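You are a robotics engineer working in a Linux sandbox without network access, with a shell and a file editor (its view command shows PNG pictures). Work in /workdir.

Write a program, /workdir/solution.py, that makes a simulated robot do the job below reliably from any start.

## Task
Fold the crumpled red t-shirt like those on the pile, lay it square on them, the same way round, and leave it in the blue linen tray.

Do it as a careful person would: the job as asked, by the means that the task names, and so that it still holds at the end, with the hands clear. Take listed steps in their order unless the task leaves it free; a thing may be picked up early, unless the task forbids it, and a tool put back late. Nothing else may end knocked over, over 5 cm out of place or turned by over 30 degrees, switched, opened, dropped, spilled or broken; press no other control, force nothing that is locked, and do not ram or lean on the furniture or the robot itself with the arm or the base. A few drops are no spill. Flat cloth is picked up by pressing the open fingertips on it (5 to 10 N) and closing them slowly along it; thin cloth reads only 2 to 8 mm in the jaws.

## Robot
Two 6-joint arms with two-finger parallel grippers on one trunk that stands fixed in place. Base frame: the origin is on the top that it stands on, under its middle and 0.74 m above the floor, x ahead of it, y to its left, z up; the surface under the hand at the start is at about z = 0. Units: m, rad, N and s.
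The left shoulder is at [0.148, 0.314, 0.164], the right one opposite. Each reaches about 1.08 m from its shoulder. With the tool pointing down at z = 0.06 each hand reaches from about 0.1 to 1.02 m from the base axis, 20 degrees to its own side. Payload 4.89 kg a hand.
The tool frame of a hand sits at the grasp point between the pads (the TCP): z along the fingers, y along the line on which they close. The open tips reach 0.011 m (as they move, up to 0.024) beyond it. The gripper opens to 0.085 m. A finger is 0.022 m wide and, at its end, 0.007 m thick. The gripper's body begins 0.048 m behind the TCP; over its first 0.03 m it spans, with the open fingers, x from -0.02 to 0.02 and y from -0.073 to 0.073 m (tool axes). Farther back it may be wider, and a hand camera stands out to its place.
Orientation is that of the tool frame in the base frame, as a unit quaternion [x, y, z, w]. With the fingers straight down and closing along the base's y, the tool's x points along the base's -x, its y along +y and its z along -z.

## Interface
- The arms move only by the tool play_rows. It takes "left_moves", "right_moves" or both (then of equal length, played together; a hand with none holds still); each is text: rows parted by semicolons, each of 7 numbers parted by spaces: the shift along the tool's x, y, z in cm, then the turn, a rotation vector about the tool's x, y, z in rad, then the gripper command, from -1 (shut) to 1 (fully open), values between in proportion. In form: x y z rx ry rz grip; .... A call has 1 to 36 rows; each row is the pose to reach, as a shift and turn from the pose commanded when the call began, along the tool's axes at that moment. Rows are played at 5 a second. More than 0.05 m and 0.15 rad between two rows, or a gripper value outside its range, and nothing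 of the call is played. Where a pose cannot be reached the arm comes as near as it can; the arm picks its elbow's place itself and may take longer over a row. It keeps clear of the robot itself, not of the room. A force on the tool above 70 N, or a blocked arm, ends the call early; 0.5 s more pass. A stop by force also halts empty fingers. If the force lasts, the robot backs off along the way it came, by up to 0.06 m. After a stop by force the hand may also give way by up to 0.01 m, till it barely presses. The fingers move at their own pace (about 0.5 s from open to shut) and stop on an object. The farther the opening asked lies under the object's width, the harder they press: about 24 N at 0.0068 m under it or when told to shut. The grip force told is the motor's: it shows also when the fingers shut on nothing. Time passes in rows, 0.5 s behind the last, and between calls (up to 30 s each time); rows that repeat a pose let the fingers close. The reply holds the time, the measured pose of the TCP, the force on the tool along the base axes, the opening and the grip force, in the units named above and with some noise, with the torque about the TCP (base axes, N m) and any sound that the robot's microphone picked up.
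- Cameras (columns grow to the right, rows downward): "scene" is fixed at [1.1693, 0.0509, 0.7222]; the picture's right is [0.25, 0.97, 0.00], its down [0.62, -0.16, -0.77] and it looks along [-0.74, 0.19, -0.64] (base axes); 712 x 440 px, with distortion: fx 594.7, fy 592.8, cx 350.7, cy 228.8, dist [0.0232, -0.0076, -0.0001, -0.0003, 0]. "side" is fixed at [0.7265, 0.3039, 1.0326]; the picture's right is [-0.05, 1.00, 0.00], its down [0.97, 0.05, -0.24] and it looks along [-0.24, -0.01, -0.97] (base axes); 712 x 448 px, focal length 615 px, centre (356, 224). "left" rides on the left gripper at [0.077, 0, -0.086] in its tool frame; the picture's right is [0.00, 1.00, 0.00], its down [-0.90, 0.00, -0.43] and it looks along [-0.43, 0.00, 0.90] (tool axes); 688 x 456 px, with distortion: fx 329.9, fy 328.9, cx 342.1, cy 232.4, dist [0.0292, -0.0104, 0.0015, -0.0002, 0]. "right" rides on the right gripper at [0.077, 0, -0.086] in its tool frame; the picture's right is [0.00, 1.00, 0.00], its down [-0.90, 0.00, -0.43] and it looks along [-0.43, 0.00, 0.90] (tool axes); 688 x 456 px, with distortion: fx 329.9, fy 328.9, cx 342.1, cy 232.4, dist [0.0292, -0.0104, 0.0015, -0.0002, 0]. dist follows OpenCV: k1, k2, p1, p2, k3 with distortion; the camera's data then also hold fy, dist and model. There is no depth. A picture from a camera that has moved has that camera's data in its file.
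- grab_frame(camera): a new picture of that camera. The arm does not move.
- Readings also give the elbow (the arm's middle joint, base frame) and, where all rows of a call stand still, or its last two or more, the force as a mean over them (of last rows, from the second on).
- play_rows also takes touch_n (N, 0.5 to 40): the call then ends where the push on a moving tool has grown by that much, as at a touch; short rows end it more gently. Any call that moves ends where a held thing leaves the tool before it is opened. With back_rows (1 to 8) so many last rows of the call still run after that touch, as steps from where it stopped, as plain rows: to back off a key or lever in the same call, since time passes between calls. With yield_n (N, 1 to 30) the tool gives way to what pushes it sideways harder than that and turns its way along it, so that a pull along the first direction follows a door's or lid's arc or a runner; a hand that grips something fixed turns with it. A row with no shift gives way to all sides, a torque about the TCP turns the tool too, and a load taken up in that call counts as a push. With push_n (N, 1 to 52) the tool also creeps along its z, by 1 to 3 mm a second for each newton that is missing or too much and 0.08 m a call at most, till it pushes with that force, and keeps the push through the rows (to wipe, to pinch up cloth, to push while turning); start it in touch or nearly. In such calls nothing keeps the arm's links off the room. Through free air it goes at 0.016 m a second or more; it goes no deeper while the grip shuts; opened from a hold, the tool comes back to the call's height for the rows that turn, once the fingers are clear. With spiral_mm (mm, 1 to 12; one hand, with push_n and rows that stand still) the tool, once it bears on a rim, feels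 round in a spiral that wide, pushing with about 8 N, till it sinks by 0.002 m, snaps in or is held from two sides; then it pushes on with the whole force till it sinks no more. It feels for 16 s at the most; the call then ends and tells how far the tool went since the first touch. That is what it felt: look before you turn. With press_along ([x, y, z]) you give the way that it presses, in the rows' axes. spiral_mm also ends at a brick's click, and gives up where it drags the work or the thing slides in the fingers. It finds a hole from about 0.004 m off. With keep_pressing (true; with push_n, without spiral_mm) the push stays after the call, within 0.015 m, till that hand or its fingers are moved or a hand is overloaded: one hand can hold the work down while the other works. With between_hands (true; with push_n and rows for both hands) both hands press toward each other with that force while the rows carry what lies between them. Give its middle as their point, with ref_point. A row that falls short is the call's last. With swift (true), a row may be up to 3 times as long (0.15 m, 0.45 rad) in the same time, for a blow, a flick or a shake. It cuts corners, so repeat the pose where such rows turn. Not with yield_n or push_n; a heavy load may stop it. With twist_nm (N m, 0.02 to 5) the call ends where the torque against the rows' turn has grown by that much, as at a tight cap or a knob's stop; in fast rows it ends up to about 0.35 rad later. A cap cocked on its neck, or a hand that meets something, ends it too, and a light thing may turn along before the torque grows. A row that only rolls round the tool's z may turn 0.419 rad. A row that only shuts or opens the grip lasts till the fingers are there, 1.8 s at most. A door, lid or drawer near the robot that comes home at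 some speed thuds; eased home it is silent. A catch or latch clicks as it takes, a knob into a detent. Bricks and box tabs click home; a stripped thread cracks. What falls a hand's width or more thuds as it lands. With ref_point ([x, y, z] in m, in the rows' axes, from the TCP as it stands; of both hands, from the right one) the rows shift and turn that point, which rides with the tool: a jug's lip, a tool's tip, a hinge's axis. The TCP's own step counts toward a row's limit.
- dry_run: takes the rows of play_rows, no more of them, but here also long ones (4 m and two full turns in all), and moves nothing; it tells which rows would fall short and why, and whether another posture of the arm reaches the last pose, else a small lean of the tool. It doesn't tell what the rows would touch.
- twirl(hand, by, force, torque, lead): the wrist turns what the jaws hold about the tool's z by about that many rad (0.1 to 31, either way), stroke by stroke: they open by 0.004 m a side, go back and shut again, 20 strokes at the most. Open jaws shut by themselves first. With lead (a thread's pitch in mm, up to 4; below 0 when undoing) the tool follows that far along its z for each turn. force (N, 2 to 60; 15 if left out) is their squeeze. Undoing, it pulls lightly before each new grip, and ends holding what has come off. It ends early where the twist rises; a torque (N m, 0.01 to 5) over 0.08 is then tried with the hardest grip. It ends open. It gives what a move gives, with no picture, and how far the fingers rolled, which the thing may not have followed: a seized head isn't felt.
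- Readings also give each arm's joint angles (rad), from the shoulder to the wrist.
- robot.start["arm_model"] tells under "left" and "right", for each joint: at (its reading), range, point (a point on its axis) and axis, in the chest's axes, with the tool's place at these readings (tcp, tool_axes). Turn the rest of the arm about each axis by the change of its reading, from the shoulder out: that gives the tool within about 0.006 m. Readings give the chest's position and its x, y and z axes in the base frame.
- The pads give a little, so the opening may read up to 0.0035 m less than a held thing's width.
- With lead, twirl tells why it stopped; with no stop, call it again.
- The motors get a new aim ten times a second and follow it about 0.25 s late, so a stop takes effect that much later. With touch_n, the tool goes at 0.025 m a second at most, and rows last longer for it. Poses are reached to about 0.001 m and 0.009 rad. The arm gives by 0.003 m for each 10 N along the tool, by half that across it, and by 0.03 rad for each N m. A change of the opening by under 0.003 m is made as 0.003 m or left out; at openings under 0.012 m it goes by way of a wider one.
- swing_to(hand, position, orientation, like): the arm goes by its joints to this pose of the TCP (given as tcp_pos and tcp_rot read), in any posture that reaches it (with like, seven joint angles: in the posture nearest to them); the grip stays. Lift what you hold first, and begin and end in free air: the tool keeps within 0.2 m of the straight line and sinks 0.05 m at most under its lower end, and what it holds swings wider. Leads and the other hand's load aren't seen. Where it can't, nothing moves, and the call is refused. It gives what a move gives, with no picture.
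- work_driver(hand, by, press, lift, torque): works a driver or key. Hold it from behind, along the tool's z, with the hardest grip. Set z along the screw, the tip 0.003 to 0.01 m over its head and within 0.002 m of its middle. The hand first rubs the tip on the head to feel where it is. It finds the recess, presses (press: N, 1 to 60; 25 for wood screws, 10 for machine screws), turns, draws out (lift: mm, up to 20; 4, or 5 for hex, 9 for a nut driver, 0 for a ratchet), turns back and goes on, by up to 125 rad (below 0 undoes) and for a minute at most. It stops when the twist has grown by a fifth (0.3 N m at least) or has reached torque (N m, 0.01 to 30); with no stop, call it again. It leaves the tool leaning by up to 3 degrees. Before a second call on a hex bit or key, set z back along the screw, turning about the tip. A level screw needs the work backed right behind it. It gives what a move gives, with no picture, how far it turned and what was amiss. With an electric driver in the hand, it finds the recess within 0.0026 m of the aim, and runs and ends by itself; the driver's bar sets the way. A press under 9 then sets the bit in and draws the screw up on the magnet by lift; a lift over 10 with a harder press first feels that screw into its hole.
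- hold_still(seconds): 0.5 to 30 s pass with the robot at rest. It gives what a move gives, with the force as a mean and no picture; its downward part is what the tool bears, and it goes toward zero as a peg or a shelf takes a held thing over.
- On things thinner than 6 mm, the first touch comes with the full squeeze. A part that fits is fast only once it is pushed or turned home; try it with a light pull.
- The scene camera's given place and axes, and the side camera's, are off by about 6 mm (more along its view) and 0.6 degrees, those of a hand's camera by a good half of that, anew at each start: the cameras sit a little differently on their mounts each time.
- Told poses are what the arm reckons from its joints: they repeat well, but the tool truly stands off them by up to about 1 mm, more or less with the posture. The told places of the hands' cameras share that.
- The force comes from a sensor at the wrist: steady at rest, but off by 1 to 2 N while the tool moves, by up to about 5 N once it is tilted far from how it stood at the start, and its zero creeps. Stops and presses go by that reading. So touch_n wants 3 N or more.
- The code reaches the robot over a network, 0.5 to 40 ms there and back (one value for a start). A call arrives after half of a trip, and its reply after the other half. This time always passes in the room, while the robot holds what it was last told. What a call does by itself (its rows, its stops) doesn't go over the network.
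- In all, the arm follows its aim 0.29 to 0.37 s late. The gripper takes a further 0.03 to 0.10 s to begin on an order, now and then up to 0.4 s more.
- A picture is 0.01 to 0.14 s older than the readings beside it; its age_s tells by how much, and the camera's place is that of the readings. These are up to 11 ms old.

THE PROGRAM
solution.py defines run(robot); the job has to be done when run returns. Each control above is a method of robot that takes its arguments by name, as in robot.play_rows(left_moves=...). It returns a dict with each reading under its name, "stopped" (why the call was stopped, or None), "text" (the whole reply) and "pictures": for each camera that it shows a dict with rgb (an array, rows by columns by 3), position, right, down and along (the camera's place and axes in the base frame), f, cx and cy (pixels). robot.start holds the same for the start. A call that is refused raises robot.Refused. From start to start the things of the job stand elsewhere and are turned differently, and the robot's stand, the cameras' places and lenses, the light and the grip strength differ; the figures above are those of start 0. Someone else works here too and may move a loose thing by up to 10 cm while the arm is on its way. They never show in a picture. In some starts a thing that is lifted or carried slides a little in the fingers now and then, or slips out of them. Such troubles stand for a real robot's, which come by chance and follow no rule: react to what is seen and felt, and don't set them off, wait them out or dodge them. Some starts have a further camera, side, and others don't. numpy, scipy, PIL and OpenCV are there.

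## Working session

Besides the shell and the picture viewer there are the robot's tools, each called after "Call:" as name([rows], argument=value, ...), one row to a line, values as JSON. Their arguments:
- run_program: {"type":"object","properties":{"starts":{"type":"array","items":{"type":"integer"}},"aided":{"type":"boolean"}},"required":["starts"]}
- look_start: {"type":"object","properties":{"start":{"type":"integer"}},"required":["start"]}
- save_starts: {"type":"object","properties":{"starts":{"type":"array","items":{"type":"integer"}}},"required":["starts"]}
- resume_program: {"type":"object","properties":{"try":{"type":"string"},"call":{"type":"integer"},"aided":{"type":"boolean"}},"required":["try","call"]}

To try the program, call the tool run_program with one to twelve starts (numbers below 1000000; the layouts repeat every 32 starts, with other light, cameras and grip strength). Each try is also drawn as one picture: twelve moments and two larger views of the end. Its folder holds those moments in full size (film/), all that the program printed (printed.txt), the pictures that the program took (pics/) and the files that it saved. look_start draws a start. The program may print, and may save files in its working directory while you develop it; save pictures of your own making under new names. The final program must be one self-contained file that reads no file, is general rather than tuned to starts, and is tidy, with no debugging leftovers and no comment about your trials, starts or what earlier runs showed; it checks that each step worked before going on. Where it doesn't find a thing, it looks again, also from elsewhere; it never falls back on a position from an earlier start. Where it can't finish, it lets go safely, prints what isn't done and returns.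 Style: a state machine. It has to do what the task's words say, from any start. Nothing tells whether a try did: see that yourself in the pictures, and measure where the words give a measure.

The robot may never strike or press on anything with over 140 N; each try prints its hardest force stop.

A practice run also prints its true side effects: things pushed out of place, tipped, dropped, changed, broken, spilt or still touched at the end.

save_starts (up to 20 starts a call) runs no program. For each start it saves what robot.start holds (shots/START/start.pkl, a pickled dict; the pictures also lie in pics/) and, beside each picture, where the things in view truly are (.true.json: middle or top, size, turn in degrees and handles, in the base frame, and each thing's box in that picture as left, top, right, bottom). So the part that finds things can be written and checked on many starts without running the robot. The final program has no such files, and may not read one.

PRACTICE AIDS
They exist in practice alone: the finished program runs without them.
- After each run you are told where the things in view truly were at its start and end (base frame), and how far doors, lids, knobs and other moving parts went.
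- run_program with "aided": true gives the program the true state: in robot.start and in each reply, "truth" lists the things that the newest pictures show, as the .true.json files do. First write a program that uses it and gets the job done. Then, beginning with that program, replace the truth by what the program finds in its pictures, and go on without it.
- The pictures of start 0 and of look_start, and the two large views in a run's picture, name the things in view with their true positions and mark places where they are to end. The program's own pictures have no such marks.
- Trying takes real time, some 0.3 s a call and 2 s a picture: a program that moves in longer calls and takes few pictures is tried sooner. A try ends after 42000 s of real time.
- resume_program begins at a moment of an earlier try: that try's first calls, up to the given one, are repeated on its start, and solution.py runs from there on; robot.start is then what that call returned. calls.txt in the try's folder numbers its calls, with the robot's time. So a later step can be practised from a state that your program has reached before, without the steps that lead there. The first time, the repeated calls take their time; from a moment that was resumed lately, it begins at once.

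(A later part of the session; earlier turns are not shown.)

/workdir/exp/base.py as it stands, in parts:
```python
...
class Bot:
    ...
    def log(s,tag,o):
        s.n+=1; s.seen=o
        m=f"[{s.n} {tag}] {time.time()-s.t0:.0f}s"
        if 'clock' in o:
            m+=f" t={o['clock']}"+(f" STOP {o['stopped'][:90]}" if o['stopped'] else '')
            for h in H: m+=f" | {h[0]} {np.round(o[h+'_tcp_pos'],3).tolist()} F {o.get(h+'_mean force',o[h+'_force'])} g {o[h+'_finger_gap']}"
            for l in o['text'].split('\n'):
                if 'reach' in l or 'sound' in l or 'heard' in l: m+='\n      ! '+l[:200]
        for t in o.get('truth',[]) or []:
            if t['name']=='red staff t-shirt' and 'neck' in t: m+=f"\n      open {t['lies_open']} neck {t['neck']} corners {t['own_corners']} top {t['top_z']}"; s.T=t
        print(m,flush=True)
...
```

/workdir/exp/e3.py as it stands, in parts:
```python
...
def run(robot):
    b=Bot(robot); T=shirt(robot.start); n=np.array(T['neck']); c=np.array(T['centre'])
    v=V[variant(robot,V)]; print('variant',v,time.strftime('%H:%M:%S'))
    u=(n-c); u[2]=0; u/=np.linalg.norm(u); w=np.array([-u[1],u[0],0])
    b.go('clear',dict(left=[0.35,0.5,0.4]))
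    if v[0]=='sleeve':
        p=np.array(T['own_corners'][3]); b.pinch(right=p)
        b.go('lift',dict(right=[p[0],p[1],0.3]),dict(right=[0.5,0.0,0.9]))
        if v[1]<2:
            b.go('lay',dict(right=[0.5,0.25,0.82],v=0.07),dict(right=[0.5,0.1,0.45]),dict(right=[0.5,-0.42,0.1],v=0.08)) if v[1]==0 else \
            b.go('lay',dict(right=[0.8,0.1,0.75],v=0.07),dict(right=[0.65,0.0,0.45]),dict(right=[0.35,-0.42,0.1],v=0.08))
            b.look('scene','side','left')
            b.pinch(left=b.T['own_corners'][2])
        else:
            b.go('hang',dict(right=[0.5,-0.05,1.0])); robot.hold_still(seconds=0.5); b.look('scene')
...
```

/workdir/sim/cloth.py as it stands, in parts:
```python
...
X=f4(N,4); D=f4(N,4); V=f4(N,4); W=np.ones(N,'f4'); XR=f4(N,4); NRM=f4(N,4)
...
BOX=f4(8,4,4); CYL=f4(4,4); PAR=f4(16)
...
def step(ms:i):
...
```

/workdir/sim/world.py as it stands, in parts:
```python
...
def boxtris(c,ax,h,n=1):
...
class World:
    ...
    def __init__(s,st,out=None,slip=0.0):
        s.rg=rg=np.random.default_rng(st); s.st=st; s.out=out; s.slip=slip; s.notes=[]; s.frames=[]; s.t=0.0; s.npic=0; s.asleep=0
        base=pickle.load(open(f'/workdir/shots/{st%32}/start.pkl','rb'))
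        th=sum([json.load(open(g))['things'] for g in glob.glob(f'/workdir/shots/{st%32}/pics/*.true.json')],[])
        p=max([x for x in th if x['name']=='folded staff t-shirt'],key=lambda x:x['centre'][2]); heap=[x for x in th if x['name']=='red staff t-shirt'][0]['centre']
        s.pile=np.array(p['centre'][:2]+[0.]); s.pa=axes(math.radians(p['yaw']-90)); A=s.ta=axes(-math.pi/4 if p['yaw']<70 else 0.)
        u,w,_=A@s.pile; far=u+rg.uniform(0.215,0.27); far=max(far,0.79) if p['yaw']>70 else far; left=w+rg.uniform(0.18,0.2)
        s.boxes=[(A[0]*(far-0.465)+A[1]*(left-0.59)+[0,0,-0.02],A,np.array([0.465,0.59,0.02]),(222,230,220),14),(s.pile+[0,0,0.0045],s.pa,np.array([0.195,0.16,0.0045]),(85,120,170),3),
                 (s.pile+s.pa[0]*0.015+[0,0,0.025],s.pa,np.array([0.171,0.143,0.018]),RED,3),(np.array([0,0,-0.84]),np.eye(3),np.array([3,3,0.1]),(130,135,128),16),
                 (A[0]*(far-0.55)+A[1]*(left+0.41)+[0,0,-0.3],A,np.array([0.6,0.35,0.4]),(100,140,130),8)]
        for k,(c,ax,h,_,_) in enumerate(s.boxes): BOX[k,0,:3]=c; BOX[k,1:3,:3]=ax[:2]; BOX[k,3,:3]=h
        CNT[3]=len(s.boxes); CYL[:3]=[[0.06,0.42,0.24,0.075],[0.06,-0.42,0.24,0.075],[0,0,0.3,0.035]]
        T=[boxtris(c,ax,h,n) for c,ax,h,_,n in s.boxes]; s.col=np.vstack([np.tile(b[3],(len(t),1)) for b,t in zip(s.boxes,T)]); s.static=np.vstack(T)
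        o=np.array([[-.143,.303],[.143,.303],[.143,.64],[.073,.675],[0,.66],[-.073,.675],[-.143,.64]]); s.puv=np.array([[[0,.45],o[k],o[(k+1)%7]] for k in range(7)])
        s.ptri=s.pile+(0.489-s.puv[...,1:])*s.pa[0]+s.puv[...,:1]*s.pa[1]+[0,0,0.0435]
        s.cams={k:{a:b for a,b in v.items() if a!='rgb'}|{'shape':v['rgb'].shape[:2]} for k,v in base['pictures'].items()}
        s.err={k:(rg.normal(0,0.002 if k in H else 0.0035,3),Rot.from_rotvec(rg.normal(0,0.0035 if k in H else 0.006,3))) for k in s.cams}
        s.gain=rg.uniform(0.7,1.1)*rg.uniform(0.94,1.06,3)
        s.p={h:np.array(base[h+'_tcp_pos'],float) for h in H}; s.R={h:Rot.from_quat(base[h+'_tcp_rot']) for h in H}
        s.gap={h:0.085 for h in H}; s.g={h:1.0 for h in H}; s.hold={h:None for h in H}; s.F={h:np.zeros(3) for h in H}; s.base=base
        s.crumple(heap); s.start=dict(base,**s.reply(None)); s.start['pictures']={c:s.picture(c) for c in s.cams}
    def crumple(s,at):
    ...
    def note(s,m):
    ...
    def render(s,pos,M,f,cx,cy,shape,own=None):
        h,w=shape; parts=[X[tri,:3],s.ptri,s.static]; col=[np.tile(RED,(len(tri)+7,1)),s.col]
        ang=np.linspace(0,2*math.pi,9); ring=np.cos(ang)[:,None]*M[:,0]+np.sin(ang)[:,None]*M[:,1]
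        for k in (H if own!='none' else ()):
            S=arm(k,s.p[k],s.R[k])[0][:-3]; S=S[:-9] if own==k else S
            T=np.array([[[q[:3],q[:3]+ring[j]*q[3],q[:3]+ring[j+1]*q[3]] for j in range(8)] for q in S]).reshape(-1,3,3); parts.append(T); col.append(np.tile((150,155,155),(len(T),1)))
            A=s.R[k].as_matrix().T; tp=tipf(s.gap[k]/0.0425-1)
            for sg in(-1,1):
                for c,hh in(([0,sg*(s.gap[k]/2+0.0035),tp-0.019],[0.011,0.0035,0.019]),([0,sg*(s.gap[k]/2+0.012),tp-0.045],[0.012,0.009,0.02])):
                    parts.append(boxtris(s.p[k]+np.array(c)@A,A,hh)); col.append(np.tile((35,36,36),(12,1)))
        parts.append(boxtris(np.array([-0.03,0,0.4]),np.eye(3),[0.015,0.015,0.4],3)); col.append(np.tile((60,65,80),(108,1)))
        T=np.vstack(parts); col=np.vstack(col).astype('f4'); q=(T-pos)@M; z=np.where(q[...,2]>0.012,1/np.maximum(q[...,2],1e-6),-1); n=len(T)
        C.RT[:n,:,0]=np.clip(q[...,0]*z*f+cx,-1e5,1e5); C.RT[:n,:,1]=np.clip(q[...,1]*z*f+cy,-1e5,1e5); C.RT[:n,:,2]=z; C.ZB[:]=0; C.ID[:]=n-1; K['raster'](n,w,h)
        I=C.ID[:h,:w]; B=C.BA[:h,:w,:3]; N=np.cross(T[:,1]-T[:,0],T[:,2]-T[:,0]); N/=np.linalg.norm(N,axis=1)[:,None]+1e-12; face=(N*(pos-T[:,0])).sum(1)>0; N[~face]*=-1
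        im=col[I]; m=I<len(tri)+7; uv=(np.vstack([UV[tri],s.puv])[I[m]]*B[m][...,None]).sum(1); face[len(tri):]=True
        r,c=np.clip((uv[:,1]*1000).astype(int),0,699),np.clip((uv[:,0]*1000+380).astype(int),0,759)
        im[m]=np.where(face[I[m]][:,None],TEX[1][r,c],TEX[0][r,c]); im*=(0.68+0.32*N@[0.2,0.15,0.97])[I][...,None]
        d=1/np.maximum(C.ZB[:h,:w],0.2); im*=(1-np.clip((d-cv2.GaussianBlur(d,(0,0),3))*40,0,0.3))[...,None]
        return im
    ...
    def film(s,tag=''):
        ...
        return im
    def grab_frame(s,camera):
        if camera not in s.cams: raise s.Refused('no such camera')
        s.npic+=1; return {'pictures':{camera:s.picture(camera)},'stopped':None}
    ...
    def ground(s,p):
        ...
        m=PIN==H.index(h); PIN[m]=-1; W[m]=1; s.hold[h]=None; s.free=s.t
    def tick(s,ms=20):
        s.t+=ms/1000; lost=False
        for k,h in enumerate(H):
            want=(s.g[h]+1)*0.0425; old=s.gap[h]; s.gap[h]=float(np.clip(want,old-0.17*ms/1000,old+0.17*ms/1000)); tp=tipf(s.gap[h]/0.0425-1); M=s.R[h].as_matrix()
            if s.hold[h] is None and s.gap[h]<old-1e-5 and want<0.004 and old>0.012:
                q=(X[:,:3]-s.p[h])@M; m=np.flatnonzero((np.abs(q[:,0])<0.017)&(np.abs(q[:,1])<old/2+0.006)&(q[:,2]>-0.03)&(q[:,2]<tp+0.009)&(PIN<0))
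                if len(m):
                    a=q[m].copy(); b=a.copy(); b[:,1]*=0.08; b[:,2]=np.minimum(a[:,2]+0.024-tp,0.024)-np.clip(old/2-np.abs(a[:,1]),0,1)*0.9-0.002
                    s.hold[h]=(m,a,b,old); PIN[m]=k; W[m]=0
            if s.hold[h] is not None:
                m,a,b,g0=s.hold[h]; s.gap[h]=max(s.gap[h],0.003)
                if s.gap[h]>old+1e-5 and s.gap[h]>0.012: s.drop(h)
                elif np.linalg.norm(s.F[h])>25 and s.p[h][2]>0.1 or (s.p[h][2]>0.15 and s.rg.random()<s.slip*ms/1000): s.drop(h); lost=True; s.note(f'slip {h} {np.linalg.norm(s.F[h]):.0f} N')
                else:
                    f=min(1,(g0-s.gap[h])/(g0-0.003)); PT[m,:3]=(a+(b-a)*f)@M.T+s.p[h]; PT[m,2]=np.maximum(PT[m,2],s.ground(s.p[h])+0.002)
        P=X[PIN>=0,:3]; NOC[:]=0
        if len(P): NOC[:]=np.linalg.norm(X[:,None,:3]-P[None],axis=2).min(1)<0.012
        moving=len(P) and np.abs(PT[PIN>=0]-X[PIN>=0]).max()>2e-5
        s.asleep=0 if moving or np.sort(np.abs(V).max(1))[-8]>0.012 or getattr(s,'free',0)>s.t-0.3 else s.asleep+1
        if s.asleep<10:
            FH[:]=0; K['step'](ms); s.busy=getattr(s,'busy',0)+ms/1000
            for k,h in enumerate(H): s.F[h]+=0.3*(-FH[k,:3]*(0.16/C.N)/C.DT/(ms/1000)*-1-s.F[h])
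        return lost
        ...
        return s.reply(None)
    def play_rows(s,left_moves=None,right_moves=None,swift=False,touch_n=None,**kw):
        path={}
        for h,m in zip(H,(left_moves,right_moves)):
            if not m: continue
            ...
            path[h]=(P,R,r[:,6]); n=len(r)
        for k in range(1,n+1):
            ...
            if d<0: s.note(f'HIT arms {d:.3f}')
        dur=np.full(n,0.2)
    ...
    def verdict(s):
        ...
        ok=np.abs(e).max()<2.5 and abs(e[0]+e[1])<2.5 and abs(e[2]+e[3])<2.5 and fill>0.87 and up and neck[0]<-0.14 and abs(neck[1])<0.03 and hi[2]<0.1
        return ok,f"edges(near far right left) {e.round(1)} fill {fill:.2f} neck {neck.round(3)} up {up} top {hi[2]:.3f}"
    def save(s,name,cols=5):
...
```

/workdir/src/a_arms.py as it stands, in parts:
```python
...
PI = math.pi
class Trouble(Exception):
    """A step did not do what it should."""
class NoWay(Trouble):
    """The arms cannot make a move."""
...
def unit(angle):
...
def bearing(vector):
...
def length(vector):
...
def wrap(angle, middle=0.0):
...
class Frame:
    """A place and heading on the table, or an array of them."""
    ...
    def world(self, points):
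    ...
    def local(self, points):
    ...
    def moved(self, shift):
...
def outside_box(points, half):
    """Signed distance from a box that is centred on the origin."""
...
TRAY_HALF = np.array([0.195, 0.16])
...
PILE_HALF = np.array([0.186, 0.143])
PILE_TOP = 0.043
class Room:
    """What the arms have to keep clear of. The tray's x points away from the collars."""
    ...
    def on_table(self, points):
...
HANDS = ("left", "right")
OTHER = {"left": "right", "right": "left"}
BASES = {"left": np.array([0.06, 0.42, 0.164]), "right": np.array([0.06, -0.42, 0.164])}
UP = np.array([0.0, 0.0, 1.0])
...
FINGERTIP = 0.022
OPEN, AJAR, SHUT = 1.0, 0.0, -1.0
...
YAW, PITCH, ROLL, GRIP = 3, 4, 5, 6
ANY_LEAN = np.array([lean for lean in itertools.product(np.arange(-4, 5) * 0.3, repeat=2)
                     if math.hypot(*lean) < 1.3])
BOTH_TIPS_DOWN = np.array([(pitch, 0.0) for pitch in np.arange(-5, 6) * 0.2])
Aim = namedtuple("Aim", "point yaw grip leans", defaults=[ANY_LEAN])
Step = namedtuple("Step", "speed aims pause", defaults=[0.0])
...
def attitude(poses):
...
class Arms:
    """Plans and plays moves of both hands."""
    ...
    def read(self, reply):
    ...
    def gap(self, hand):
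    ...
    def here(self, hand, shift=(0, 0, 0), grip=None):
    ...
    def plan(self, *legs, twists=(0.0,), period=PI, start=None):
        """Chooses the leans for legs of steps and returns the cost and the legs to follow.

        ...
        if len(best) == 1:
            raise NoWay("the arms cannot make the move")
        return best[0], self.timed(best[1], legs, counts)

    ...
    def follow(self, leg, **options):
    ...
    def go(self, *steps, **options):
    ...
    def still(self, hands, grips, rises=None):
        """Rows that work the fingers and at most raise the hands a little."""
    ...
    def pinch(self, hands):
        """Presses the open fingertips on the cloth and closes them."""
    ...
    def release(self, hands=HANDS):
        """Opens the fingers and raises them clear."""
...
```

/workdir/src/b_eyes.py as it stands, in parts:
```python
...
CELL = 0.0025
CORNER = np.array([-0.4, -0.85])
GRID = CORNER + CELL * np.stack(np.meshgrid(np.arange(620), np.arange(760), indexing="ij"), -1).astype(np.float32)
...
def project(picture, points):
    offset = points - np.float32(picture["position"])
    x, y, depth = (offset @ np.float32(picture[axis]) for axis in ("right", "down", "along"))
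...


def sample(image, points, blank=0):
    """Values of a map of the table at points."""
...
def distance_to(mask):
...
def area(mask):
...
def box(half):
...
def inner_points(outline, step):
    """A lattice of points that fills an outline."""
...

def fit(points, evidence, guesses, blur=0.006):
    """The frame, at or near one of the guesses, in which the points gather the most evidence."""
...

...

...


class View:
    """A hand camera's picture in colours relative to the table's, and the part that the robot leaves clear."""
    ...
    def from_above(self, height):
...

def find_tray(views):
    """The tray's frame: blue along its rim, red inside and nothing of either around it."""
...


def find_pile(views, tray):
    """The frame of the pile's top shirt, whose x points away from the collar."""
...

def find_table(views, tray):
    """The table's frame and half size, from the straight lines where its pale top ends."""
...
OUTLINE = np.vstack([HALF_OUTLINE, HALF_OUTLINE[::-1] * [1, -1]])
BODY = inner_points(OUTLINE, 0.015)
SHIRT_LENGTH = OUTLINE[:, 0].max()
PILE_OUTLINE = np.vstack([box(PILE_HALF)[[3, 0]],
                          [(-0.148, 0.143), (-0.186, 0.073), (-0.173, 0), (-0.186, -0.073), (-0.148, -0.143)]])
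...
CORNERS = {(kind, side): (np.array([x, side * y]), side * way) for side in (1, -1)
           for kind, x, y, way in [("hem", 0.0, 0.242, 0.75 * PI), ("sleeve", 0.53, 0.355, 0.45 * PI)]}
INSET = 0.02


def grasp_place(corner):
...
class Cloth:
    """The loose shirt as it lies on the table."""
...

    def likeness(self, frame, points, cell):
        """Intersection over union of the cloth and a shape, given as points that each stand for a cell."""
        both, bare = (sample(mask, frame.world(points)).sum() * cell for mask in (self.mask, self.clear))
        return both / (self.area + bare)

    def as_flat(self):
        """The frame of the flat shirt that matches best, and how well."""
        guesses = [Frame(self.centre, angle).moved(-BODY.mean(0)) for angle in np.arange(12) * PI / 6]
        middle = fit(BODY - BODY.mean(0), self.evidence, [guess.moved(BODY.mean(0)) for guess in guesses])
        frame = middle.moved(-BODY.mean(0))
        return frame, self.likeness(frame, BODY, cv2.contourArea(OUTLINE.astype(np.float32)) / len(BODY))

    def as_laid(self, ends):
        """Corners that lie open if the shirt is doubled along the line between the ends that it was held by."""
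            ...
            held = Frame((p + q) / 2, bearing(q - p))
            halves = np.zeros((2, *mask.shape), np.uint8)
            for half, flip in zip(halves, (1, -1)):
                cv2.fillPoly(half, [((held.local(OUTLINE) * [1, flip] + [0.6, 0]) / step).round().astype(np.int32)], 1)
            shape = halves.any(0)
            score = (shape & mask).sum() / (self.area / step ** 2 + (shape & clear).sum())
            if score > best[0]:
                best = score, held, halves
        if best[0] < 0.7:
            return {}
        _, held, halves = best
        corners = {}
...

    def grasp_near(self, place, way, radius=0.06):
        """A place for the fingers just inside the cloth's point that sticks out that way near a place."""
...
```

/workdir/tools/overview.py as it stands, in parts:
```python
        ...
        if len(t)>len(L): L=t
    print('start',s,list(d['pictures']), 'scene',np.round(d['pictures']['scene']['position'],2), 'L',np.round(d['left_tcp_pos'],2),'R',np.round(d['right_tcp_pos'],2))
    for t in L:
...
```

```bash
cd /workdir/src; python3 - <<'E'
s=open('b_eyes.py').read()
a=s.index("        _, held, halves = best"); b=s.index("    def grasp_near")
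s=s[:a]+'''        held = best[1]
        mirror = int(side * np.sign(held.local(PRINT)[1]))
        ring = held.local(OUTLINE).astype(np.float32)
        corners = {}
        for (kind, flank), (place, way) in CORNERS.items():
            x, y = held.local(place)
            flip = [1, side * np.sign(y)]
            covered = cv2.pointPolygonTest(ring, (x, -y), True) > -0.01
            if abs(y) < 0.04 or not covered:
                corners[kind, flank * mirror] = (line.world(np.multiply([x, y], flip)),
                                                 line.angle + bearing(unit(way - held.angle) * flip))
        return corners

'''+s[b:]
s=s.replace("""                best = score, held, halves""","""                best = score, held""")
s=s.replace("""            halves = np.zeros((2, *mask.shape), np.uint8)
            for half, flip in zip(halves, (1, -1)):
                cv2.fillPoly(half, [((held.local(OUTLINE) * [1, flip] + [0.6, 0]) / step).round().astype(np.int32)], 1)
            shape = halves.any(0)
""","""            shape = np.zeros(mask.shape, np.uint8)
            for flip in (1, -1):
                cv2.fillPoly(shape, [((held.local(OUTLINE) * [1, flip] + [0.6, 0]) / step).round().astype(np.int32)], 1)
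""")
s=s.replace("INSET = 0.02\n","PRINT = np.array([0.488, 0.0])\nINSET = 0.02\n")
s=s.replace("""        guesses = [Frame(self.centre, angle).moved(-BODY.mean(0)) for angle in np.arange(12) * PI / 6]
        middle = fit(BODY - BODY.mean(0), self.evidence, [guess.moved(BODY.mean(0)) for guess in guesses])
        frame = middle.moved(-BODY.mean(0))
        return frame, self.likeness(frame, BODY, cv2.contourArea(OUTLINE.astype(np.float32)) / len(BODY))
""","""        return self.match(OUTLINE, np.arange(12) * PI / 6)
""")
s=s.replace('''    def likeness(self, frame, points, cell):
        """Intersection over union of the cloth and a shape, given as points that each stand for a cell."""
        both, bare = (sample(mask, frame.world(points)).sum() * cell for mask in (self.mask, self.clear))
        return both / (self.area + bare)
''','''    def match(self, outline, angles):
        """The frame in which an outline covers the cloth best, and their intersection over union."""
        points = inner_points(outline, 0.01)
        middle = points.mean(0)
        frame = fit(points - middle, self.evidence, [Frame(self.centre, angle) for angle in angles]).moved(-middle)
        size = cv2.contourArea(outline.astype(np.float32))
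        both, bare = (sample(mask, frame.world(points)).mean() * size for mask in (self.mask, self.clear))
        return frame, both / (area(self.mask & self.known) + bare)
''')
s=s.replace('''    def as_flat(self):
        """The frame of the flat shirt that matches best, and how well."""
        return self.match(OUTLINE, np.arange(12) * PI / 6)

''','''    def shortfall(self, frame, points):
        """How far the cloth stays from the farthest of some points that it should cover."""
        places = frame.world(points)
        return (sample(distance_to(self.mask), places) * (sample(self.known, places) > 0.5)).max()

''')
s=s.replace("BODY = inner_points(OUTLINE, 0.015)","BODY = inner_points(OUTLINE, 0.01)")
open('b_eyes.py','w').write(s)
E
cat > c_job.py <<'E'


# ---------------------------------------------------------------- where to work

SIDE_FOLD = PILE_HALF[1]
CROSS_FOLD = SHIRT_LENGTH - 2 * PILE_HALF[0]
HOVER = 0.1
FAST, CARRY, SLOW = 0.55, 0.33, 0.15
HANG_PLACE = np.array([0.48, 0.0])
CAMERA = np.array([0.077, 0, -0.086 - FINGERTIP])
PLACES = Frame(*(lambda x, y, angle: (np.c_[x.ravel(), y.ravel()], angle.ravel()))(
    *np.meshgrid(np.arange(0.1, 0.85, 0.025), np.arange(-0.45, 0.55, 0.025), np.arange(-18, 18) * PI / 18)))

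# How the held shirt comes to lie: the two held points, the way that the hands draw it and what it covers.
Layout = namedtuple("Layout", "ends way cover")


def ramp(value, easy, limit):
    share = (value - easy) / (limit - easy)
    return np.where(share > 1, np.inf, np.clip(share, 0, 1) ** 2)


def reach_effort(hand, point, height=0.0):
    """A rough cost of having a hand at a place."""
    own, other = (length(point - BASES[h][:2]) for h in (hand, OTHER[hand]))
    return (ramp(np.hypot(own, max(height - 0.16, 0)), 0.84, 1.02) + ramp(own, 0.34, 0.24)
            + ramp(other, 0.33, 0.2) + ramp(length(point), 0.25, 0.13))


def effort(left, right, height=0.0):
    """A rough cost of having both hands at places."""
    crossed = np.abs(wrap(bearing(left - right) - bearing((left + right) / 2 + [0.3, 0]) - PI / 2))
    return reach_effort("left", left, height) + reach_effort("right", right, height) + ramp(crossed, 0.7, 2.2)


def either_way(*pairs):
    """The cost of taking both hands through pairs of places, whichever hand takes which."""
    return np.minimum(sum(effort(a, b) for a, b in pairs), sum(effort(b, a) for a, b in pairs))


def mirrored(point, axis, at):
    point = np.array(point, float)
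    point[axis] = 2 * at - point[axis]
    return point


def folded_outline(side, hem):
    """The outline with one side folded in, from the collar to a line across the body."""
    rest = OUTLINE[5:] * [1, side]
    rest[-1, 0] = hem
    return np.vstack([[(hem, side * SIDE_FOLD), (0.643, side * SIDE_FOLD)], rest])


def hem_places(side):
    return np.array([[INSET, side * (SIDE_FOLD - INSET)], [INSET, -side * 0.2]])


def edge_places(side):
    return np.array([[0.59, side * (SIDE_FOLD - 0.012)], [CROSS_FOLD + 0.018, side * (SIDE_FOLD - 0.012)]])


def fold_effort(shirt, side, room, home):
    """A rough cost of folding a shirt that lies flat on its face, beginning with one side."""
    flap = [grasp_place((kind, side)) for kind in ("hem", "sleeve")]
    over = [mirrored(p, 1, side * SIDE_FOLD) for p in flap]
    hem, edge = hem_places(side), edge_places(side)
    raised = [mirrored(p, 0, CROSS_FOLD) for p in hem]
    flap, over, hem, raised, edge = ([shirt.world(p) for p in pair] for pair in (flap, over, hem, raised, edge))
    cost = either_way(flap, over) + either_way(hem, raised)
    for point in flap + hem + edge:
        cost = cost + ramp(room.free(point), 0.05, 0.012)
    for point in [(SHIRT_LENGTH, 0.07), (SHIRT_LENGTH, -0.07), (0.64, -side * SIDE_FOLD)]:
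        cost = cost + ramp(room.free(shirt.world(point)), 0.04, 0.0)
    for point in [(CROSS_FOLD, side * SIDE_FOLD), (CROSS_FOLD, -side * 0.242), (0.53, -side * 0.355)]:
        cost = cost + ramp(outside_box(home.local(shirt.world(point)), TRAY_HALF), 0.04, 0.01)
    collar_hand = "left" if reach_effort("right", home.world([0.17, 0.17]), 0.35) < np.inf else "right"
    return cost + (effort(*edge) if collar_hand == "left" else effort(*edge[::-1]))


def depth_of(layout):
    return -(layout.cover @ unit(layout.way)).min() + min(end @ unit(layout.way) for end in layout.ends.values())


def placements(layout, room, goal):
    """Frames in which the shirt could be laid out, with their costs, the best first."""
    middle = layout.cover.mean(0)
    frames = PLACES.moved(-middle)
    ends = {hand: frames.world(end) for hand, end in layout.ends.items()}
    cost = effort(**ends) + sum(ramp(room.free(end), 0.06, 0.02) for end in ends.values())
    keep = cost < np.inf
    frames, cost = Frame(frames.origin[keep], frames.angle[keep]), cost[keep]
    way, depth = unit(layout.way), depth_of(layout)
    base = min(end @ way for end in layout.ends.values())
    cost += effort(**{hand: frames.world(end - (end @ way - base + depth + 0.05) * way)
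                      for hand, end in layout.ends.items()}, height=depth + 0.08) + goal(frames)
    keep = cost < np.inf
    frames, cost = Frame(frames.origin[keep], frames.angle[keep]), cost[keep]
    points = frames.world(layout.cover[::len(layout.cover) // 70, None])
    off, astray = (room.on_table(points) < 0).mean(0), (room.free(points) < 0).mean(0)
    cost += 3 * ramp(off, 0, 0.3) + 3 * ramp(astray - off, 0, 0.12) + 3 * astray
    return [(cost[k], Frame(frames.origin[k], frames.angle[k])) for k in np.argsort(cost)[:40] if cost[k] < np.inf]


def flat_layout(corners):
    """The layout of a shirt that is held by both corners of its hem, or by those of one side."""
    (_, side), (_, other) = corners.values()
    return Layout({hand: grasp_place(corner) for hand, corner in corners.items()},
                  side * PI / 2 if side == other else PI, BODY)


def rough_layouts(span):
    """The layouts of a shirt that is held by any two points."""
    depth = np.interp(span, [0.5, 0.72], [0.62, 0.47])
    cover = inner_points(np.array([[0, span / 2], [0, -span / 2], [-depth, -0.17], [-depth, 0.17]]), 0.02)
    return [Layout({"left": np.array([0, order * span / 2]), "right": np.array([0, -order * span / 2])}, 0.0, cover)
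            for order in (1, -1)]


def pair_step(speed, left, right, grip=SHUT, leans=ANY_LEAN, pause=0.0):
    """A step of both hands, which head along the line between them."""
    yaw = wrap(bearing(np.subtract(left, right)), PI / 2)
    return Step(speed, {"left": Aim(left, yaw, grip, leans), "right": Aim(right, yaw, grip, leans)}, pause)


def lifted(points, height):
    return {hand: np.array([*point[:2], height]) for hand, point in points.items()}


def descent(points, height=0.003):
    """Steps that bring the half open fingers of both hands down on two places."""
    return [pair_step(speed, **lifted(points, z), grip=AJAR, leans=BOTH_TIPS_DOWN)
            for speed, z in [(FAST, height + HOVER), (0.25, height + 0.025), (0.08, height)]]


def spaced(middle, angle, span, height):
    return lifted({"left": middle + unit(angle) * span / 2, "right": middle - unit(angle) * span / 2}, height)


def swing(points, target, heights):
    """Steps that carry two held points to a target in a turn about their middle."""
    (a, u), (b, v) = (((p["left"] + p["right"])[:2] / 2, (p["left"] - p["right"])[:2]) for p in (points, target))
    start, end = wrap(bearing(u), PI / 2), wrap(bearing(v), PI / 2)
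    return [pair_step(CARRY, **spaced(a + (b - a) * share, start + (end - start) * share,
                                      length(u) + (length(v) - length(u)) * share, height))
            for share, height in heights]


def lay_steps(points, layout, frame):
    """Steps that take the hanging shirt out, let it down and draw it flat."""
    way, depth = unit(layout.way), depth_of(layout)
    base = min(end @ way for end in layout.ends.values())
    middle = sum(layout.ends.values()) / 2
    steps = []
    for back, height, slope, slack, speed in [(depth + 0.05, depth + 0.04, PI / 2, 0, CARRY),
                                              (0.88 * depth, 0.66 * depth, 1.0, 0, CARRY),
                                              (0.42 * depth, 0.29 * depth, 0.5, 0, 0.38),
                                              (0.06, 0.035, 0.1, 0, 0.3), (0, 0.008, 0, 0.015, SLOW)]:
        ends = {}
        for hand, end in layout.ends.items():
            lead = end @ way - base
            place = end + (middle - end) * slack + (lead * (math.cos(slope) - 1) - back) * way
            ends[hand] = np.array([*frame.world(place), height + lead * math.sin(slope)])
        if not steps:
            steps = swing(points, ends, [(share, depth + 0.06) for share in (0.33, 0.66)])
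        steps.append(pair_step(speed, **ends, pause=0.4 * (slope == PI / 2)))
    return steps


def arc_steps(points, targets, rise, height):
    """Steps that turn two pinched points over to their targets in low arcs."""
    steps = []
    for angle in np.linspace(0, PI, 7)[1:]:
        ends = {hand: np.array([*(p + (targets[hand] - p) * (1 - math.cos(angle)) / 2),
                                height + rise * length(targets[hand] - p) * math.sin(angle)])
                for hand, p in points.items()}
        steps.append(pair_step(SLOW if angle > 3 else 0.28, **ends))
    return steps


def drape_steps(points, collar_hand, side, pile, beyond):
    """Steps that lift the half folded shirt by its folded side and let it down on the pile in a zigzag.

    beyond tells how much farther the shirt goes past the collar's hand than past the other one.
    """
    span = length(points["left"] - points["right"])
    order = 1 if collar_hand == "right" else -1

    def over(across, height):
        return spaced(pile.world([beyond / 2, -side * across]), pile.angle + (order < 0) * PI, span + 0.01,
                      PILE_TOP + height)

    steps = swing(points, over(-0.08, 0.52), [(0.05, 0.2), (0.15, 0.45), (0.4, 0.57), (0.7, 0.57)])
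    for speed, across, height, pause in [(CARRY, -0.08, 0.52, 1.0), (0.2, 0.18, 0.29, 0.2), (0.2, 0.02, 0.18, 0),
                                         (0.2, -0.09, 0.07, 0), (0.1, -0.125, 0.022, 0)]:
        steps.append(pair_step(speed, **over(across, height), pause=pause))
    return steps


def camera_aim(place, target, yaw):
    """The aim that puts a hand's camera at a place, with a target in the part of its picture that is clear."""
    offset = Frame(place[:2], yaw).local(target)
    lean = math.atan2(length(offset), place[2]) * unit(bearing(offset)) + [-0.22, 0]
    point = place - attitude(np.array([[0, 0, 0, yaw, *lean]])).apply(CAMERA)[0]
    return Aim(point, yaw, OPEN, lean[None])


def rest_aim(hand):
    return Aim(BASES[hand] + [0.34, 0, 0.26], 0.0, OPEN)


# ---------------------------------------------------------------- the job

class Job:
    """The state machine: each state does one step and returns the next state."""

    def __init__(self, robot):
        self.robot = robot
        fixed = [p["position"] for name, p in robot.start["pictures"].items() if name not in HANDS]
        self.room = Room(fixed)
        self.arms = Arms(robot, self.room)
        self.home = self.parking = self.pile = None
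        self.cloth = self.shirt = self.side = self.laid = None
        self.expected = HANG_PLACE
        self.holds = []
        self.misses = 0

    # ------------------------------------------------------------ looking

    def look(self, targets, height, keep=()):
        """Views from above some targets, one for each hand named; the other hand rests or keeps still."""
        for pull, drop, turn in itertools.product((0, 0.08, 0.16, 0.26), (0, 0.07), (PI / 2, 2.3, 0.5)):
            aims = {hand: rest_aim(hand) for hand in HANDS if hand not in keep}
            for hand, target in targets.items():
                outward = target - BASES[hand][:2]
                place = target - unit(bearing(outward)) * pull * np.sign(length(outward) - 0.4)
                aims[hand] = camera_aim(np.array([*place, height - drop]), target, turn * np.sign(BASES[hand][1]))
            try:
                self.arms.go(Step(FAST, aims), period=2 * PI)
            except NoWay:
                continue
            return [View(self.robot.grab_frame(camera=hand)["pictures"][hand], hand, self.arms) for hand in targets]
        raise NoWay("there is no place to look from")

    def look_around(self, centre, height=0.68, spread=0.17):
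        centre = np.clip(centre, [0.3, -0.25], [0.7, 0.3])
        return self.look({"left": centre + [0, spread], "right": centre - [0, spread]}, height)

    def see_cloth(self, height=0.68, spread=0.17):
        """Looks where the shirt is expected, and again from above what shows of it if that is not all."""
        views = self.look_around(self.expected, height, spread)
        for centre in ([0.35, 0.2], [0.6, -0.15], None):
            try:
                self.cloth = Cloth(views, self.room)
                if self.cloth.hidden < 0.0005 or centre is None:
                    break
                centre = (self.cloth.centre + centre) / 2
            except Trouble:
                if centre is None:
                    raise
            views += self.look_around(centre)
        self.expected = self.cloth.centre
        return self.cloth

    def see_tray(self):
        """Finds the tray and its pile from straight above."""
        for height in (0.62, 0.7, 0.55):
            views = self.look({"left": self.room.tray.origin}, height)
            tray, seen = find_tray(views)
            self.room.tray = Frame(tray.origin, wrap(2 * tray.angle, 2 * self.room.tray.angle) / 2)
            if seen > 0.95:
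                break
        return views

    # ------------------------------------------------------------ handling

    def first_way(self, ways, **options):
        """The cheapest of some ways to make a move, each given as legs of steps, and its number."""
        best = (np.inf,)
        for number, legs in enumerate(ways):
            try:
                cost, planned = self.arms.plan(*legs, **options)
            except NoWay:
                continue
            if cost < best[0]:
                best = cost, planned, number
        if len(best) == 1:
            raise NoWay("the arms cannot make the move")
        return best[1:]

    def turn_over(self, places, targets, rise, height, twists):
        """Pinches two places and folds them over to two targets."""
        orders = [order for order in (HANDS, HANDS[::-1])
                  if effort(**dict(zip(order, places))) + effort(**dict(zip(order, targets))) < np.inf]
        ways = [(descent(dict(zip(order, places))),
                 arc_steps(dict(zip(order, places)), dict(zip(order, targets)), rise, height)) for order in orders]
        (approach, fold), _ = self.first_way(ways, twists=twists)
        self.arms.follow(approach)
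        self.arms.pinch(HANDS)
        self.arms.follow(fold)
        self.arms.release()

    def stretch(self, limit):
        """Moves the hands apart until the cloth between them is taut; returns their distance."""
        points = {hand: self.arms.point(hand) for hand in HANDS}
        line = points["left"] - points["right"]
        wide = spaced((points["left"] + points["right"])[:2] / 2, bearing(line), limit, points["left"][2])
        self.arms.follow(self.arms.plan([pair_step(0.05, **wide)])[1][0], touch_n=4)
        return length(self.arms.point("left") - self.arms.point("right"))

    def lay(self, options):
        """Lays the hanging shirt out in the first of some placements that the arms can serve."""
        points = {hand: self.arms.point(hand) for hand in HANDS}
        for _, layout, frame in sorted(options, key=lambda option: option[0])[:25]:
            try:
                leg = self.arms.plan(lay_steps(points, layout, frame))[1][0]
            except NoWay:
                continue
            self.arms.follow(leg)
            self.laid = np.array([self.arms.point(hand)[:2] for hand in HANDS])
            self.expected = frame.world(layout.cover.mean(0))
            self.arms.release()
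            return
        raise NoWay("there is no room to lay the shirt out")

    def folding_goal(self, frames):
        return np.minimum(*[fold_effort(frames, side, self.room, self.home) + (side > 0) for side in (-1, 1)])

    def open_goal(self, frames):
        """The cost of a place where the shirt is only spread: its corners should lie where hands can take them."""
        return 6 + sum(np.minimum(ramp(self.room.free(frames.world(place)), 0.05, 0), 2) for place, _ in CORNERS.values())

    def move_tray(self, target):
        """Pushes the tray with the left hand's fingertips until its middle is at a place."""
        for _ in range(5):
            views = self.see_tray()
            tray = self.room.tray
            error = tray.local(target)
            if np.abs(error).max() < 0.022:
                return views
            axis = int(np.abs(error).argmax())
            way = np.eye(2)[axis] * np.sign(error[axis])
            touch = -way * (TRAY_HALF[axis] + 0.011)
            start, end = tray.world(touch - 0.014 * way), tray.world(touch + abs(error[axis]) * way)
            yaw = tray.angle + bearing(way)

            def at(speed, place, height):
                return Step(speed, {"left": Aim([*place, height - 0.011], yaw, OPEN, BOTH_TIPS_DOWN[4:7])})

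            back = end - 0.015 * unit(yaw)
            approach, sink, push = self.arms.plan([at(FAST, start, 0.16), at(0.25, start, 0.055)], [at(0.1, start, 0.003)],
                                                  [at(0.1, end, 0.003), at(0.1, back, 0.006), at(0.3, back, 0.16)])[1]
            self.arms.follow(approach)
            if self.arms.follow(sink, touch_n=6):
                self.arms.go(Step(SLOW, {"left": self.arms.here("left", 0.12 * UP)}))
                continue
            self.arms.follow(push)
            self.room.tray = tray.moved(abs(error[axis]) * way)
        raise Trouble("the tray does not go where it is pushed")

    # ------------------------------------------------------------ states

    def survey(self):
        """Finds the table, the tray and the pile."""
        views = self.look_around(np.array([0.45, 0.05]), 0.72, 0.24)
        try:
            self.room.tray = find_tray(views)[0]
        except Trouble:
            views += self.look_around(np.array([0.3, 0.3])) + self.look_around(np.array([0.6, -0.2]))
            self.room.tray = find_tray(views)[0]
        above = self.see_tray()
        self.pile = find_pile(above, self.room.tray)
        self.room.tray = self.home = Frame(self.room.tray.origin, wrap(2 * self.room.tray.angle, 2 * self.pile.angle) / 2)
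        self.room.table, self.room.table_half = find_table(views + above, self.home)
        try:
            self.expected = Cloth(views + above, self.room).centre
        except Trouble:
            pass
        return self.make_room

    def make_room(self):
        """Pushes the tray back if the table is too small to fold the shirt beside it."""
        tray, choices = self.room.tray, []
        layout = flat_layout({"left": ("hem", -1), "right": ("sleeve", -1)})
        for back in (0, 0.3, 0.35, 0.4):
            self.room.tray = self.home.moved([-back, 0])
            if not back or self.room.on_table(self.room.tray.world([-0.1, 0])) > 0:
                found = placements(layout, self.room, self.folding_goal)
                choices.append((found[0][0] + 10 * back if found else 99 - back, back))
        self.room.tray = tray
        self.parking = self.home.world([-min(choices)[1], 0])
        if length(tray.origin - self.parking) > 0.05:
            self.move_tray(self.parking)
        return self.assess

    def assess(self):
        """Looks how the shirt lies and chooses what to do with it."""
        cloth = self.see_cloth()
        laid, self.laid = self.laid, None
        self.shirt, likeness = cloth.match(OUTLINE, np.arange(12) * PI / 6)
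        if likeness > 0.8:
            self.corners = {name: (self.shirt.world(place), self.shirt.angle + way)
                            for name, (place, way) in CORNERS.items()}
            cost, self.side = min((fold_effort(self.shirt, side, self.room, self.home) + (side > 0), side)
                                  for side in (-1, 1))
            panel = BODY[np.abs(BODY[:, 1]) < SIDE_FOLD]
            flap = BODY[BODY[:, 1] * self.side > 0]
            flat = cloth.shortfall(self.shirt, panel) < 0.02 and cloth.shortfall(self.shirt, flap) < 0.05
            if flat and likeness > 0.9 and not cloth.face_up and cost < np.inf:
                return self.fold_side
        else:
            self.corners = cloth.as_laid(laid) if laid is not None else {}
        return self.spread if len(self.corners) > 1 else self.pull_out

    def pull_out(self):
        """Hangs the shirt by a tip, trails it on the table and takes its far end with the other hand."""
        arms, room = self.arms, self.room
        if self.cloth.area < 0.12:
            self.see_cloth(0.5, 0.13)
        tips = self.cloth.tips()
        ways = []
        for hand in HANDS:
            start, end = PLACES.world([-0.1, 0]), PLACES.world([0.7, 0])
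            cost = (reach_effort(hand, start, 0.8) + ramp(room.on_table(start), 0.05, -0.05)
                    + ramp(room.on_table(end), 0.05, -0.1)
                    + effort(**{hand: end, OTHER[hand]: PLACES.origin}) + 2 * (hand == "right")
                    + sum(2 * ramp(room.free(PLACES.world([x, 0])), 0.16, 0.06) for x in (-0.03, 0.1, 0.25)))
            ways += [(cost[k], hand, Frame(PLACES.origin[k], PLACES.angle[k])) for k in np.argsort(cost)[:6]]
        ways.sort(key=lambda way: way[0])
        shift = self.misses % len(tips)
        for (tip, way), (_, hand, trail) in itertools.product(tips[shift:] + tips[:shift], ways):
            place = self.cloth.grasp_near(tip, way, 0.01)
            if room.free(place) < 0.01:
                continue
            down = [Step(speed, {hand: Aim([*place, z], way, AJAR, BOTH_TIPS_DOWN)})
                    for speed, z in [(FAST, 0.15), (0.25, 0.03), (0.08, 0.003)]]
            down[0].aims[OTHER[hand]] = rest_aim(OTHER[hand])
            route = [(*(place + self.cloth.centre) / 2, 0.4)]
            route += [(*trail.world([x, 0]), z) for x, z in [(-0.1, 0.82), (0.3, 0.52), (0.62, 0.28), (0.7, 0.25)]]
            carry = [Step(CARRY, {hand: Aim(point, way, SHUT)}, 0.5 * (point[2] > 0.8)) for point in route]
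            try:
                approach, carry = arms.plan(down, carry, twists=(0, -0.5, 0.5, -1, 1))[1]
                break
            except NoWay:
                continue
        else:
            raise NoWay("no tip of the shirt is in reach")
        arms.follow(approach)
        arms.pinch([hand])
        arms.follow(carry)
        free = OTHER[hand]
        cloth = Cloth(self.look({free: trail.world([0.05, 0])}, 0.5, keep=[hand]), room)
        place = cloth.grasp_near(cloth.rim[(cloth.rim @ trail.x).argmin()], trail.angle + PI, 0.01)
        held = {hand: arms.point(hand), free: np.array([*place, 0])}
        span = min(length(held["left"] - held["right"]) - 0.04, 0.68)
        down = [Step(step.speed, {free: step.aims[free]}) for step in descent(held)]
        hang = swing(held, spaced(HANG_PLACE, PI / 2, span, 0), [(0.3, 0.35), (1, 0.62)])
        approach = arms.plan(down, hang, twists=(0, -0.7, 0.7, PI / 2))[1][0]
        arms.follow(approach)
        arms.pinch([free])
        arms.go(*hang)
        span = self.stretch(0.82) - 0.015
        self.holds.append("any")

        def goal(frames):
            far = [frames.world([-0.45, y]) for y in (-0.13, 0.13)]
            return sum(2 * np.minimum(ramp(room.free(point), 0.05, -0.1), 1) for point in far)

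        self.lay([(cost, layout, frame) for layout in rough_layouts(span)
                  for cost, frame in placements(layout, room, goal)])
        return self.assess

    def spread(self):
        """Takes the shirt by the hem or by one side and draws it flat, on its face where it can be folded."""
        cloth, arms = self.cloth, self.arms
        places = {name: cloth.grasp_near(*corner) for name, corner in self.corners.items()}
        places = {name: p for name, p in places.items() if p is not None and self.room.free(p) > 0.008}
        options = []
        for names, mirror in itertools.product(itertools.permutations(places, 2), (1, -1)):
            (kind, side), (other_kind, other_side) = names
            hold = "side" if side == other_side else "hem" if kind == other_kind == "hem" else None
            points = dict(zip(HANDS, (places[name] for name in names)))
            cost = effort(**points) + 3 * self.holds[-2:].count(hold)
            if hold and cost < np.inf:
                layout = flat_layout({hand: (kind, side * mirror) for hand, (kind, side) in zip(HANDS, names)})
                found = placements(layout, self.room, self.folding_goal) if cloth.face_up == (mirror < 0) else []
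                found = found or [(c + 10, f) for c, f in placements(layout, self.room, self.open_goal)]
                options += [(cost + c + 0.1 * rank, hold, points, layout, found)
                            for rank, (c, _) in enumerate(found[:1])]
        for _, hold, points, layout, found in sorted(options, key=lambda option: option[0]):
            span = length(layout.ends["left"] - layout.ends["right"])
            hanging = spaced(HANG_PLACE, PI / 2, min(span, length(points["left"] - points["right"])) - 0.02, 0)
            hang = swing(points, hanging, [(0.3, 0.3), (1, depth_of(layout) + 0.08)])
            for _, frame in found[:12:3]:
                try:
                    approach, hang, _ = arms.plan(descent(points), hang, lay_steps(hanging, layout, frame),
                                                  twists=(0, -0.7, 0.7, PI / 2))[1]
                except NoWay:
                    continue
                arms.follow(approach)
                arms.pinch(HANDS)
                arms.follow(hang)
                self.holds.append(hold)
                taut = self.stretch(span + 0.06)
                if taut < span:
                    middle = sum(layout.ends.values()) / 2
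                    layout = layout._replace(ends={hand: middle + (end - middle) * (taut - 0.01) / span
                                                   for hand, end in layout.ends.items()})
                self.lay([(cost, layout, frame) for cost, frame in found])
                return self.assess
        return self.pull_out

    def fold_side(self):
        """Folds one sleeve and side in over the back."""
        places = [self.cloth.grasp_near(*self.corners[kind, self.side]) for kind in ("hem", "sleeve")]
        if any(place is None for place in places):
            return self.spread
        targets = [self.shirt.world(mirrored(self.shirt.local(p), 1, self.side * SIDE_FOLD)) for p in places]
        self.turn_over(places, targets, 0.27, 0.012, (0, -0.6, 0.6))
        return self.fold_across

    def fold_across(self):
        """Brings the hem up to the shoulders."""
        cloth, side = self.see_cloth(), self.side
        self.shirt, likeness = cloth.match(folded_outline(side, 0), [self.shirt.angle])
        if likeness < 0.88:
            raise Trouble("the side is not folded in neatly")
        shirt = self.shirt
        top = 0.55 + max(cloth.edge(shirt, (0.55, y), (1, 0)) for y in (-0.065, 0.065))
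        edge = side * cloth.edge(shirt, (0.05, 0), (0, side))
        places = []
        for y in (edge - side * INSET, hem_places(side)[1, 1]):
            places.append(np.array([0.12 - cloth.edge(shirt, (0.12, y), (-1, 0)) + INSET, y]))
        targets = [shirt.world(mirrored(place, 0, top - 2 * PILE_HALF[0])) for place in places]
        self.turn_over([shirt.world(place) for place in places], targets, 0.3, 0.018, (0, -0.6, 0.6, PI / 2))
        self.expected = shirt.world([0.49, -side * 0.08])
        return self.measure

    def measure(self):
        """Checks the half folded shirt and finds the ends of its folded side."""
        cloth, side = self.see_cloth(0.55, 0.13), self.side
        self.shirt, likeness = cloth.match(folded_outline(side, CROSS_FOLD), [self.shirt.angle])
        shirt = self.shirt
        top = 0.55 + max(cloth.edge(shirt, (0.55, y), (1, 0)) for y in (-0.065, 0.065))
        folds = [0.45 - cloth.edge(shirt, (0.45, y), (-1, 0)) for y in (side * 0.1, -side * 0.1)]
        if likeness < 0.8:
            raise Trouble("the hem is not folded up neatly")
        ends = [top - 0.085, folds[0] + 0.018]
        widths = [cloth.edge(shirt, (x, 0), (0, side)) for x in (ends[0], ends[1] + 0.02)]
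        self.grasps = [shirt.world([x, side * (width - 0.012)]) for x, width in zip(ends, widths)]
        self.beyond = top - ends[0] - (ends[1] - np.mean(folds))
        return self.fetch_tray

    def drape_ways(self, pile):
        ways = []
        for order in (HANDS, HANDS[::-1]):
            points = dict(zip(order, self.grasps))
            if effort(**points) < np.inf:
                ways.append((descent(points, 0.008), drape_steps(points, order[0], self.side, pile, self.beyond)))
        return ways

    def fetch_tray(self):
        """Brings the tray to the place nearest to its own where both hands can reach across it."""
        tray = self.room.tray
        for shift in np.arange(0, 0.32, 0.04):
            self.room.tray = self.home.moved([0, -shift])
            try:
                self.first_way(self.drape_ways(self.room.tray.moved([0.015, 0.03])), twists=(0, -0.5, 0.5))
                break
            except NoWay:
                continue
        else:
            self.room.tray = tray
            raise NoWay("the hands cannot reach across the pile")
        target, self.room.tray = self.room.tray.origin, tray
        self.pile = find_pile(self.move_tray(target), self.room.tray)
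        return self.drape

    def drape(self):
        """Lifts the shirt by its folded side and lets it down on the pile."""
        (approach, carry), _ = self.first_way(self.drape_ways(self.pile), twists=(0, -0.5, 0.5))
        self.arms.follow(approach)
        self.arms.pinch(HANDS)
        self.arms.follow(carry)
        self.arms.release()
        return self.check

    def check(self):
        """Looks whether the shirt lies square on the pile."""
        self.look({"left": self.pile.origin}, 0.6)
        return self.finish

    def finish(self):
        """Puts the tray back and takes the hands away."""
        if length(self.room.tray.origin - self.home.origin) > 0.022:
            self.move_tray(self.home.origin)
        self.arms.go(Step(FAST, {hand: rest_aim(hand) for hand in HANDS}), period=2 * PI)
        return None

    def recover(self):
        """Puts down what the hands still hold and begins again with a look."""
        arms = self.arms
        self.misses += 1
        self.laid = None
        if arms.holding and max(arms.point(hand)[2] for hand in arms.holding) > 0.15:
            hand = max(arms.holding, key=lambda h: arms.point(h)[2])
            free = OTHER[hand]
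            arms.release([free])
            cost = reach_effort(hand, PLACES.origin, 0.6) - 20 * self.room.free(PLACES.origin)
            self.expected = PLACES.origin[cost.argmin()]
            route = [(*arms.point(hand)[:2], 0.6), (*self.expected, 0.65), (*self.expected, 0.16)]
            steps = [Step(CARRY, {hand: Aim(point, arms.pose[hand][YAW], SHUT)}) for point in route]
            steps[0].aims[free] = rest_aim(free)
            arms.go(*steps)
        arms.release()
        return self.make_room if self.room.table is not None else self.survey


def run(robot):
    job = Job(robot)
    state = job.survey
    for _ in range(80):
        try:
            state = state()
        except Trouble as trouble:
            print(f"{state.__name__}: {trouble}")
            if job.misses >= 12:
                break
            state = job.recover
        if state is None:
            return
    print("not done: the shirt is not folded on the pile")
E
cat > dev.py <<'E'


# ================================================================ development wrapper
import time as _time, pickle as _pickle, os as _os, traceback as _tb
DEV = dict(stop=None, resume=None, max_miss=1, states=30)
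class _Log:
    f=None; n=0; t0=_time.time(); dir='.'; robot=None; calls=0; clock=0
def _say(*a):
    m=' '.join(str(x) for x in a)
    if _Log.f is None: _Log.f=open(_Log.dir+'/log.txt','a')
    _Log.f.write(f'{_time.time()-_Log.t0:5.0f}s t={_Log.clock:5.1f} #{_Log.calls} {m}\n'); _Log.f.flush()
def _r(v,n=3): return np.round(np.asarray(v,float),n).tolist()
def _fr(f): return f'({f.origin[0]:.3f},{f.origin[1]:.3f},{math.degrees(f.angle):.1f})'
class _Spy:
    def __init__(s,r): s.r=r; s.start=r.start; s.Refused=r.Refused
    def __getattr__(s,name):
        def call(**k):
            o=getattr(s.r,name)(**k); _Log.calls+=1; _Log.clock=o.get('clock',_Log.clock)
            if name!='grab_frame':
                m=name[:4]+' '+','.join(a for a in k if 'moves' not in a and a!='swift')
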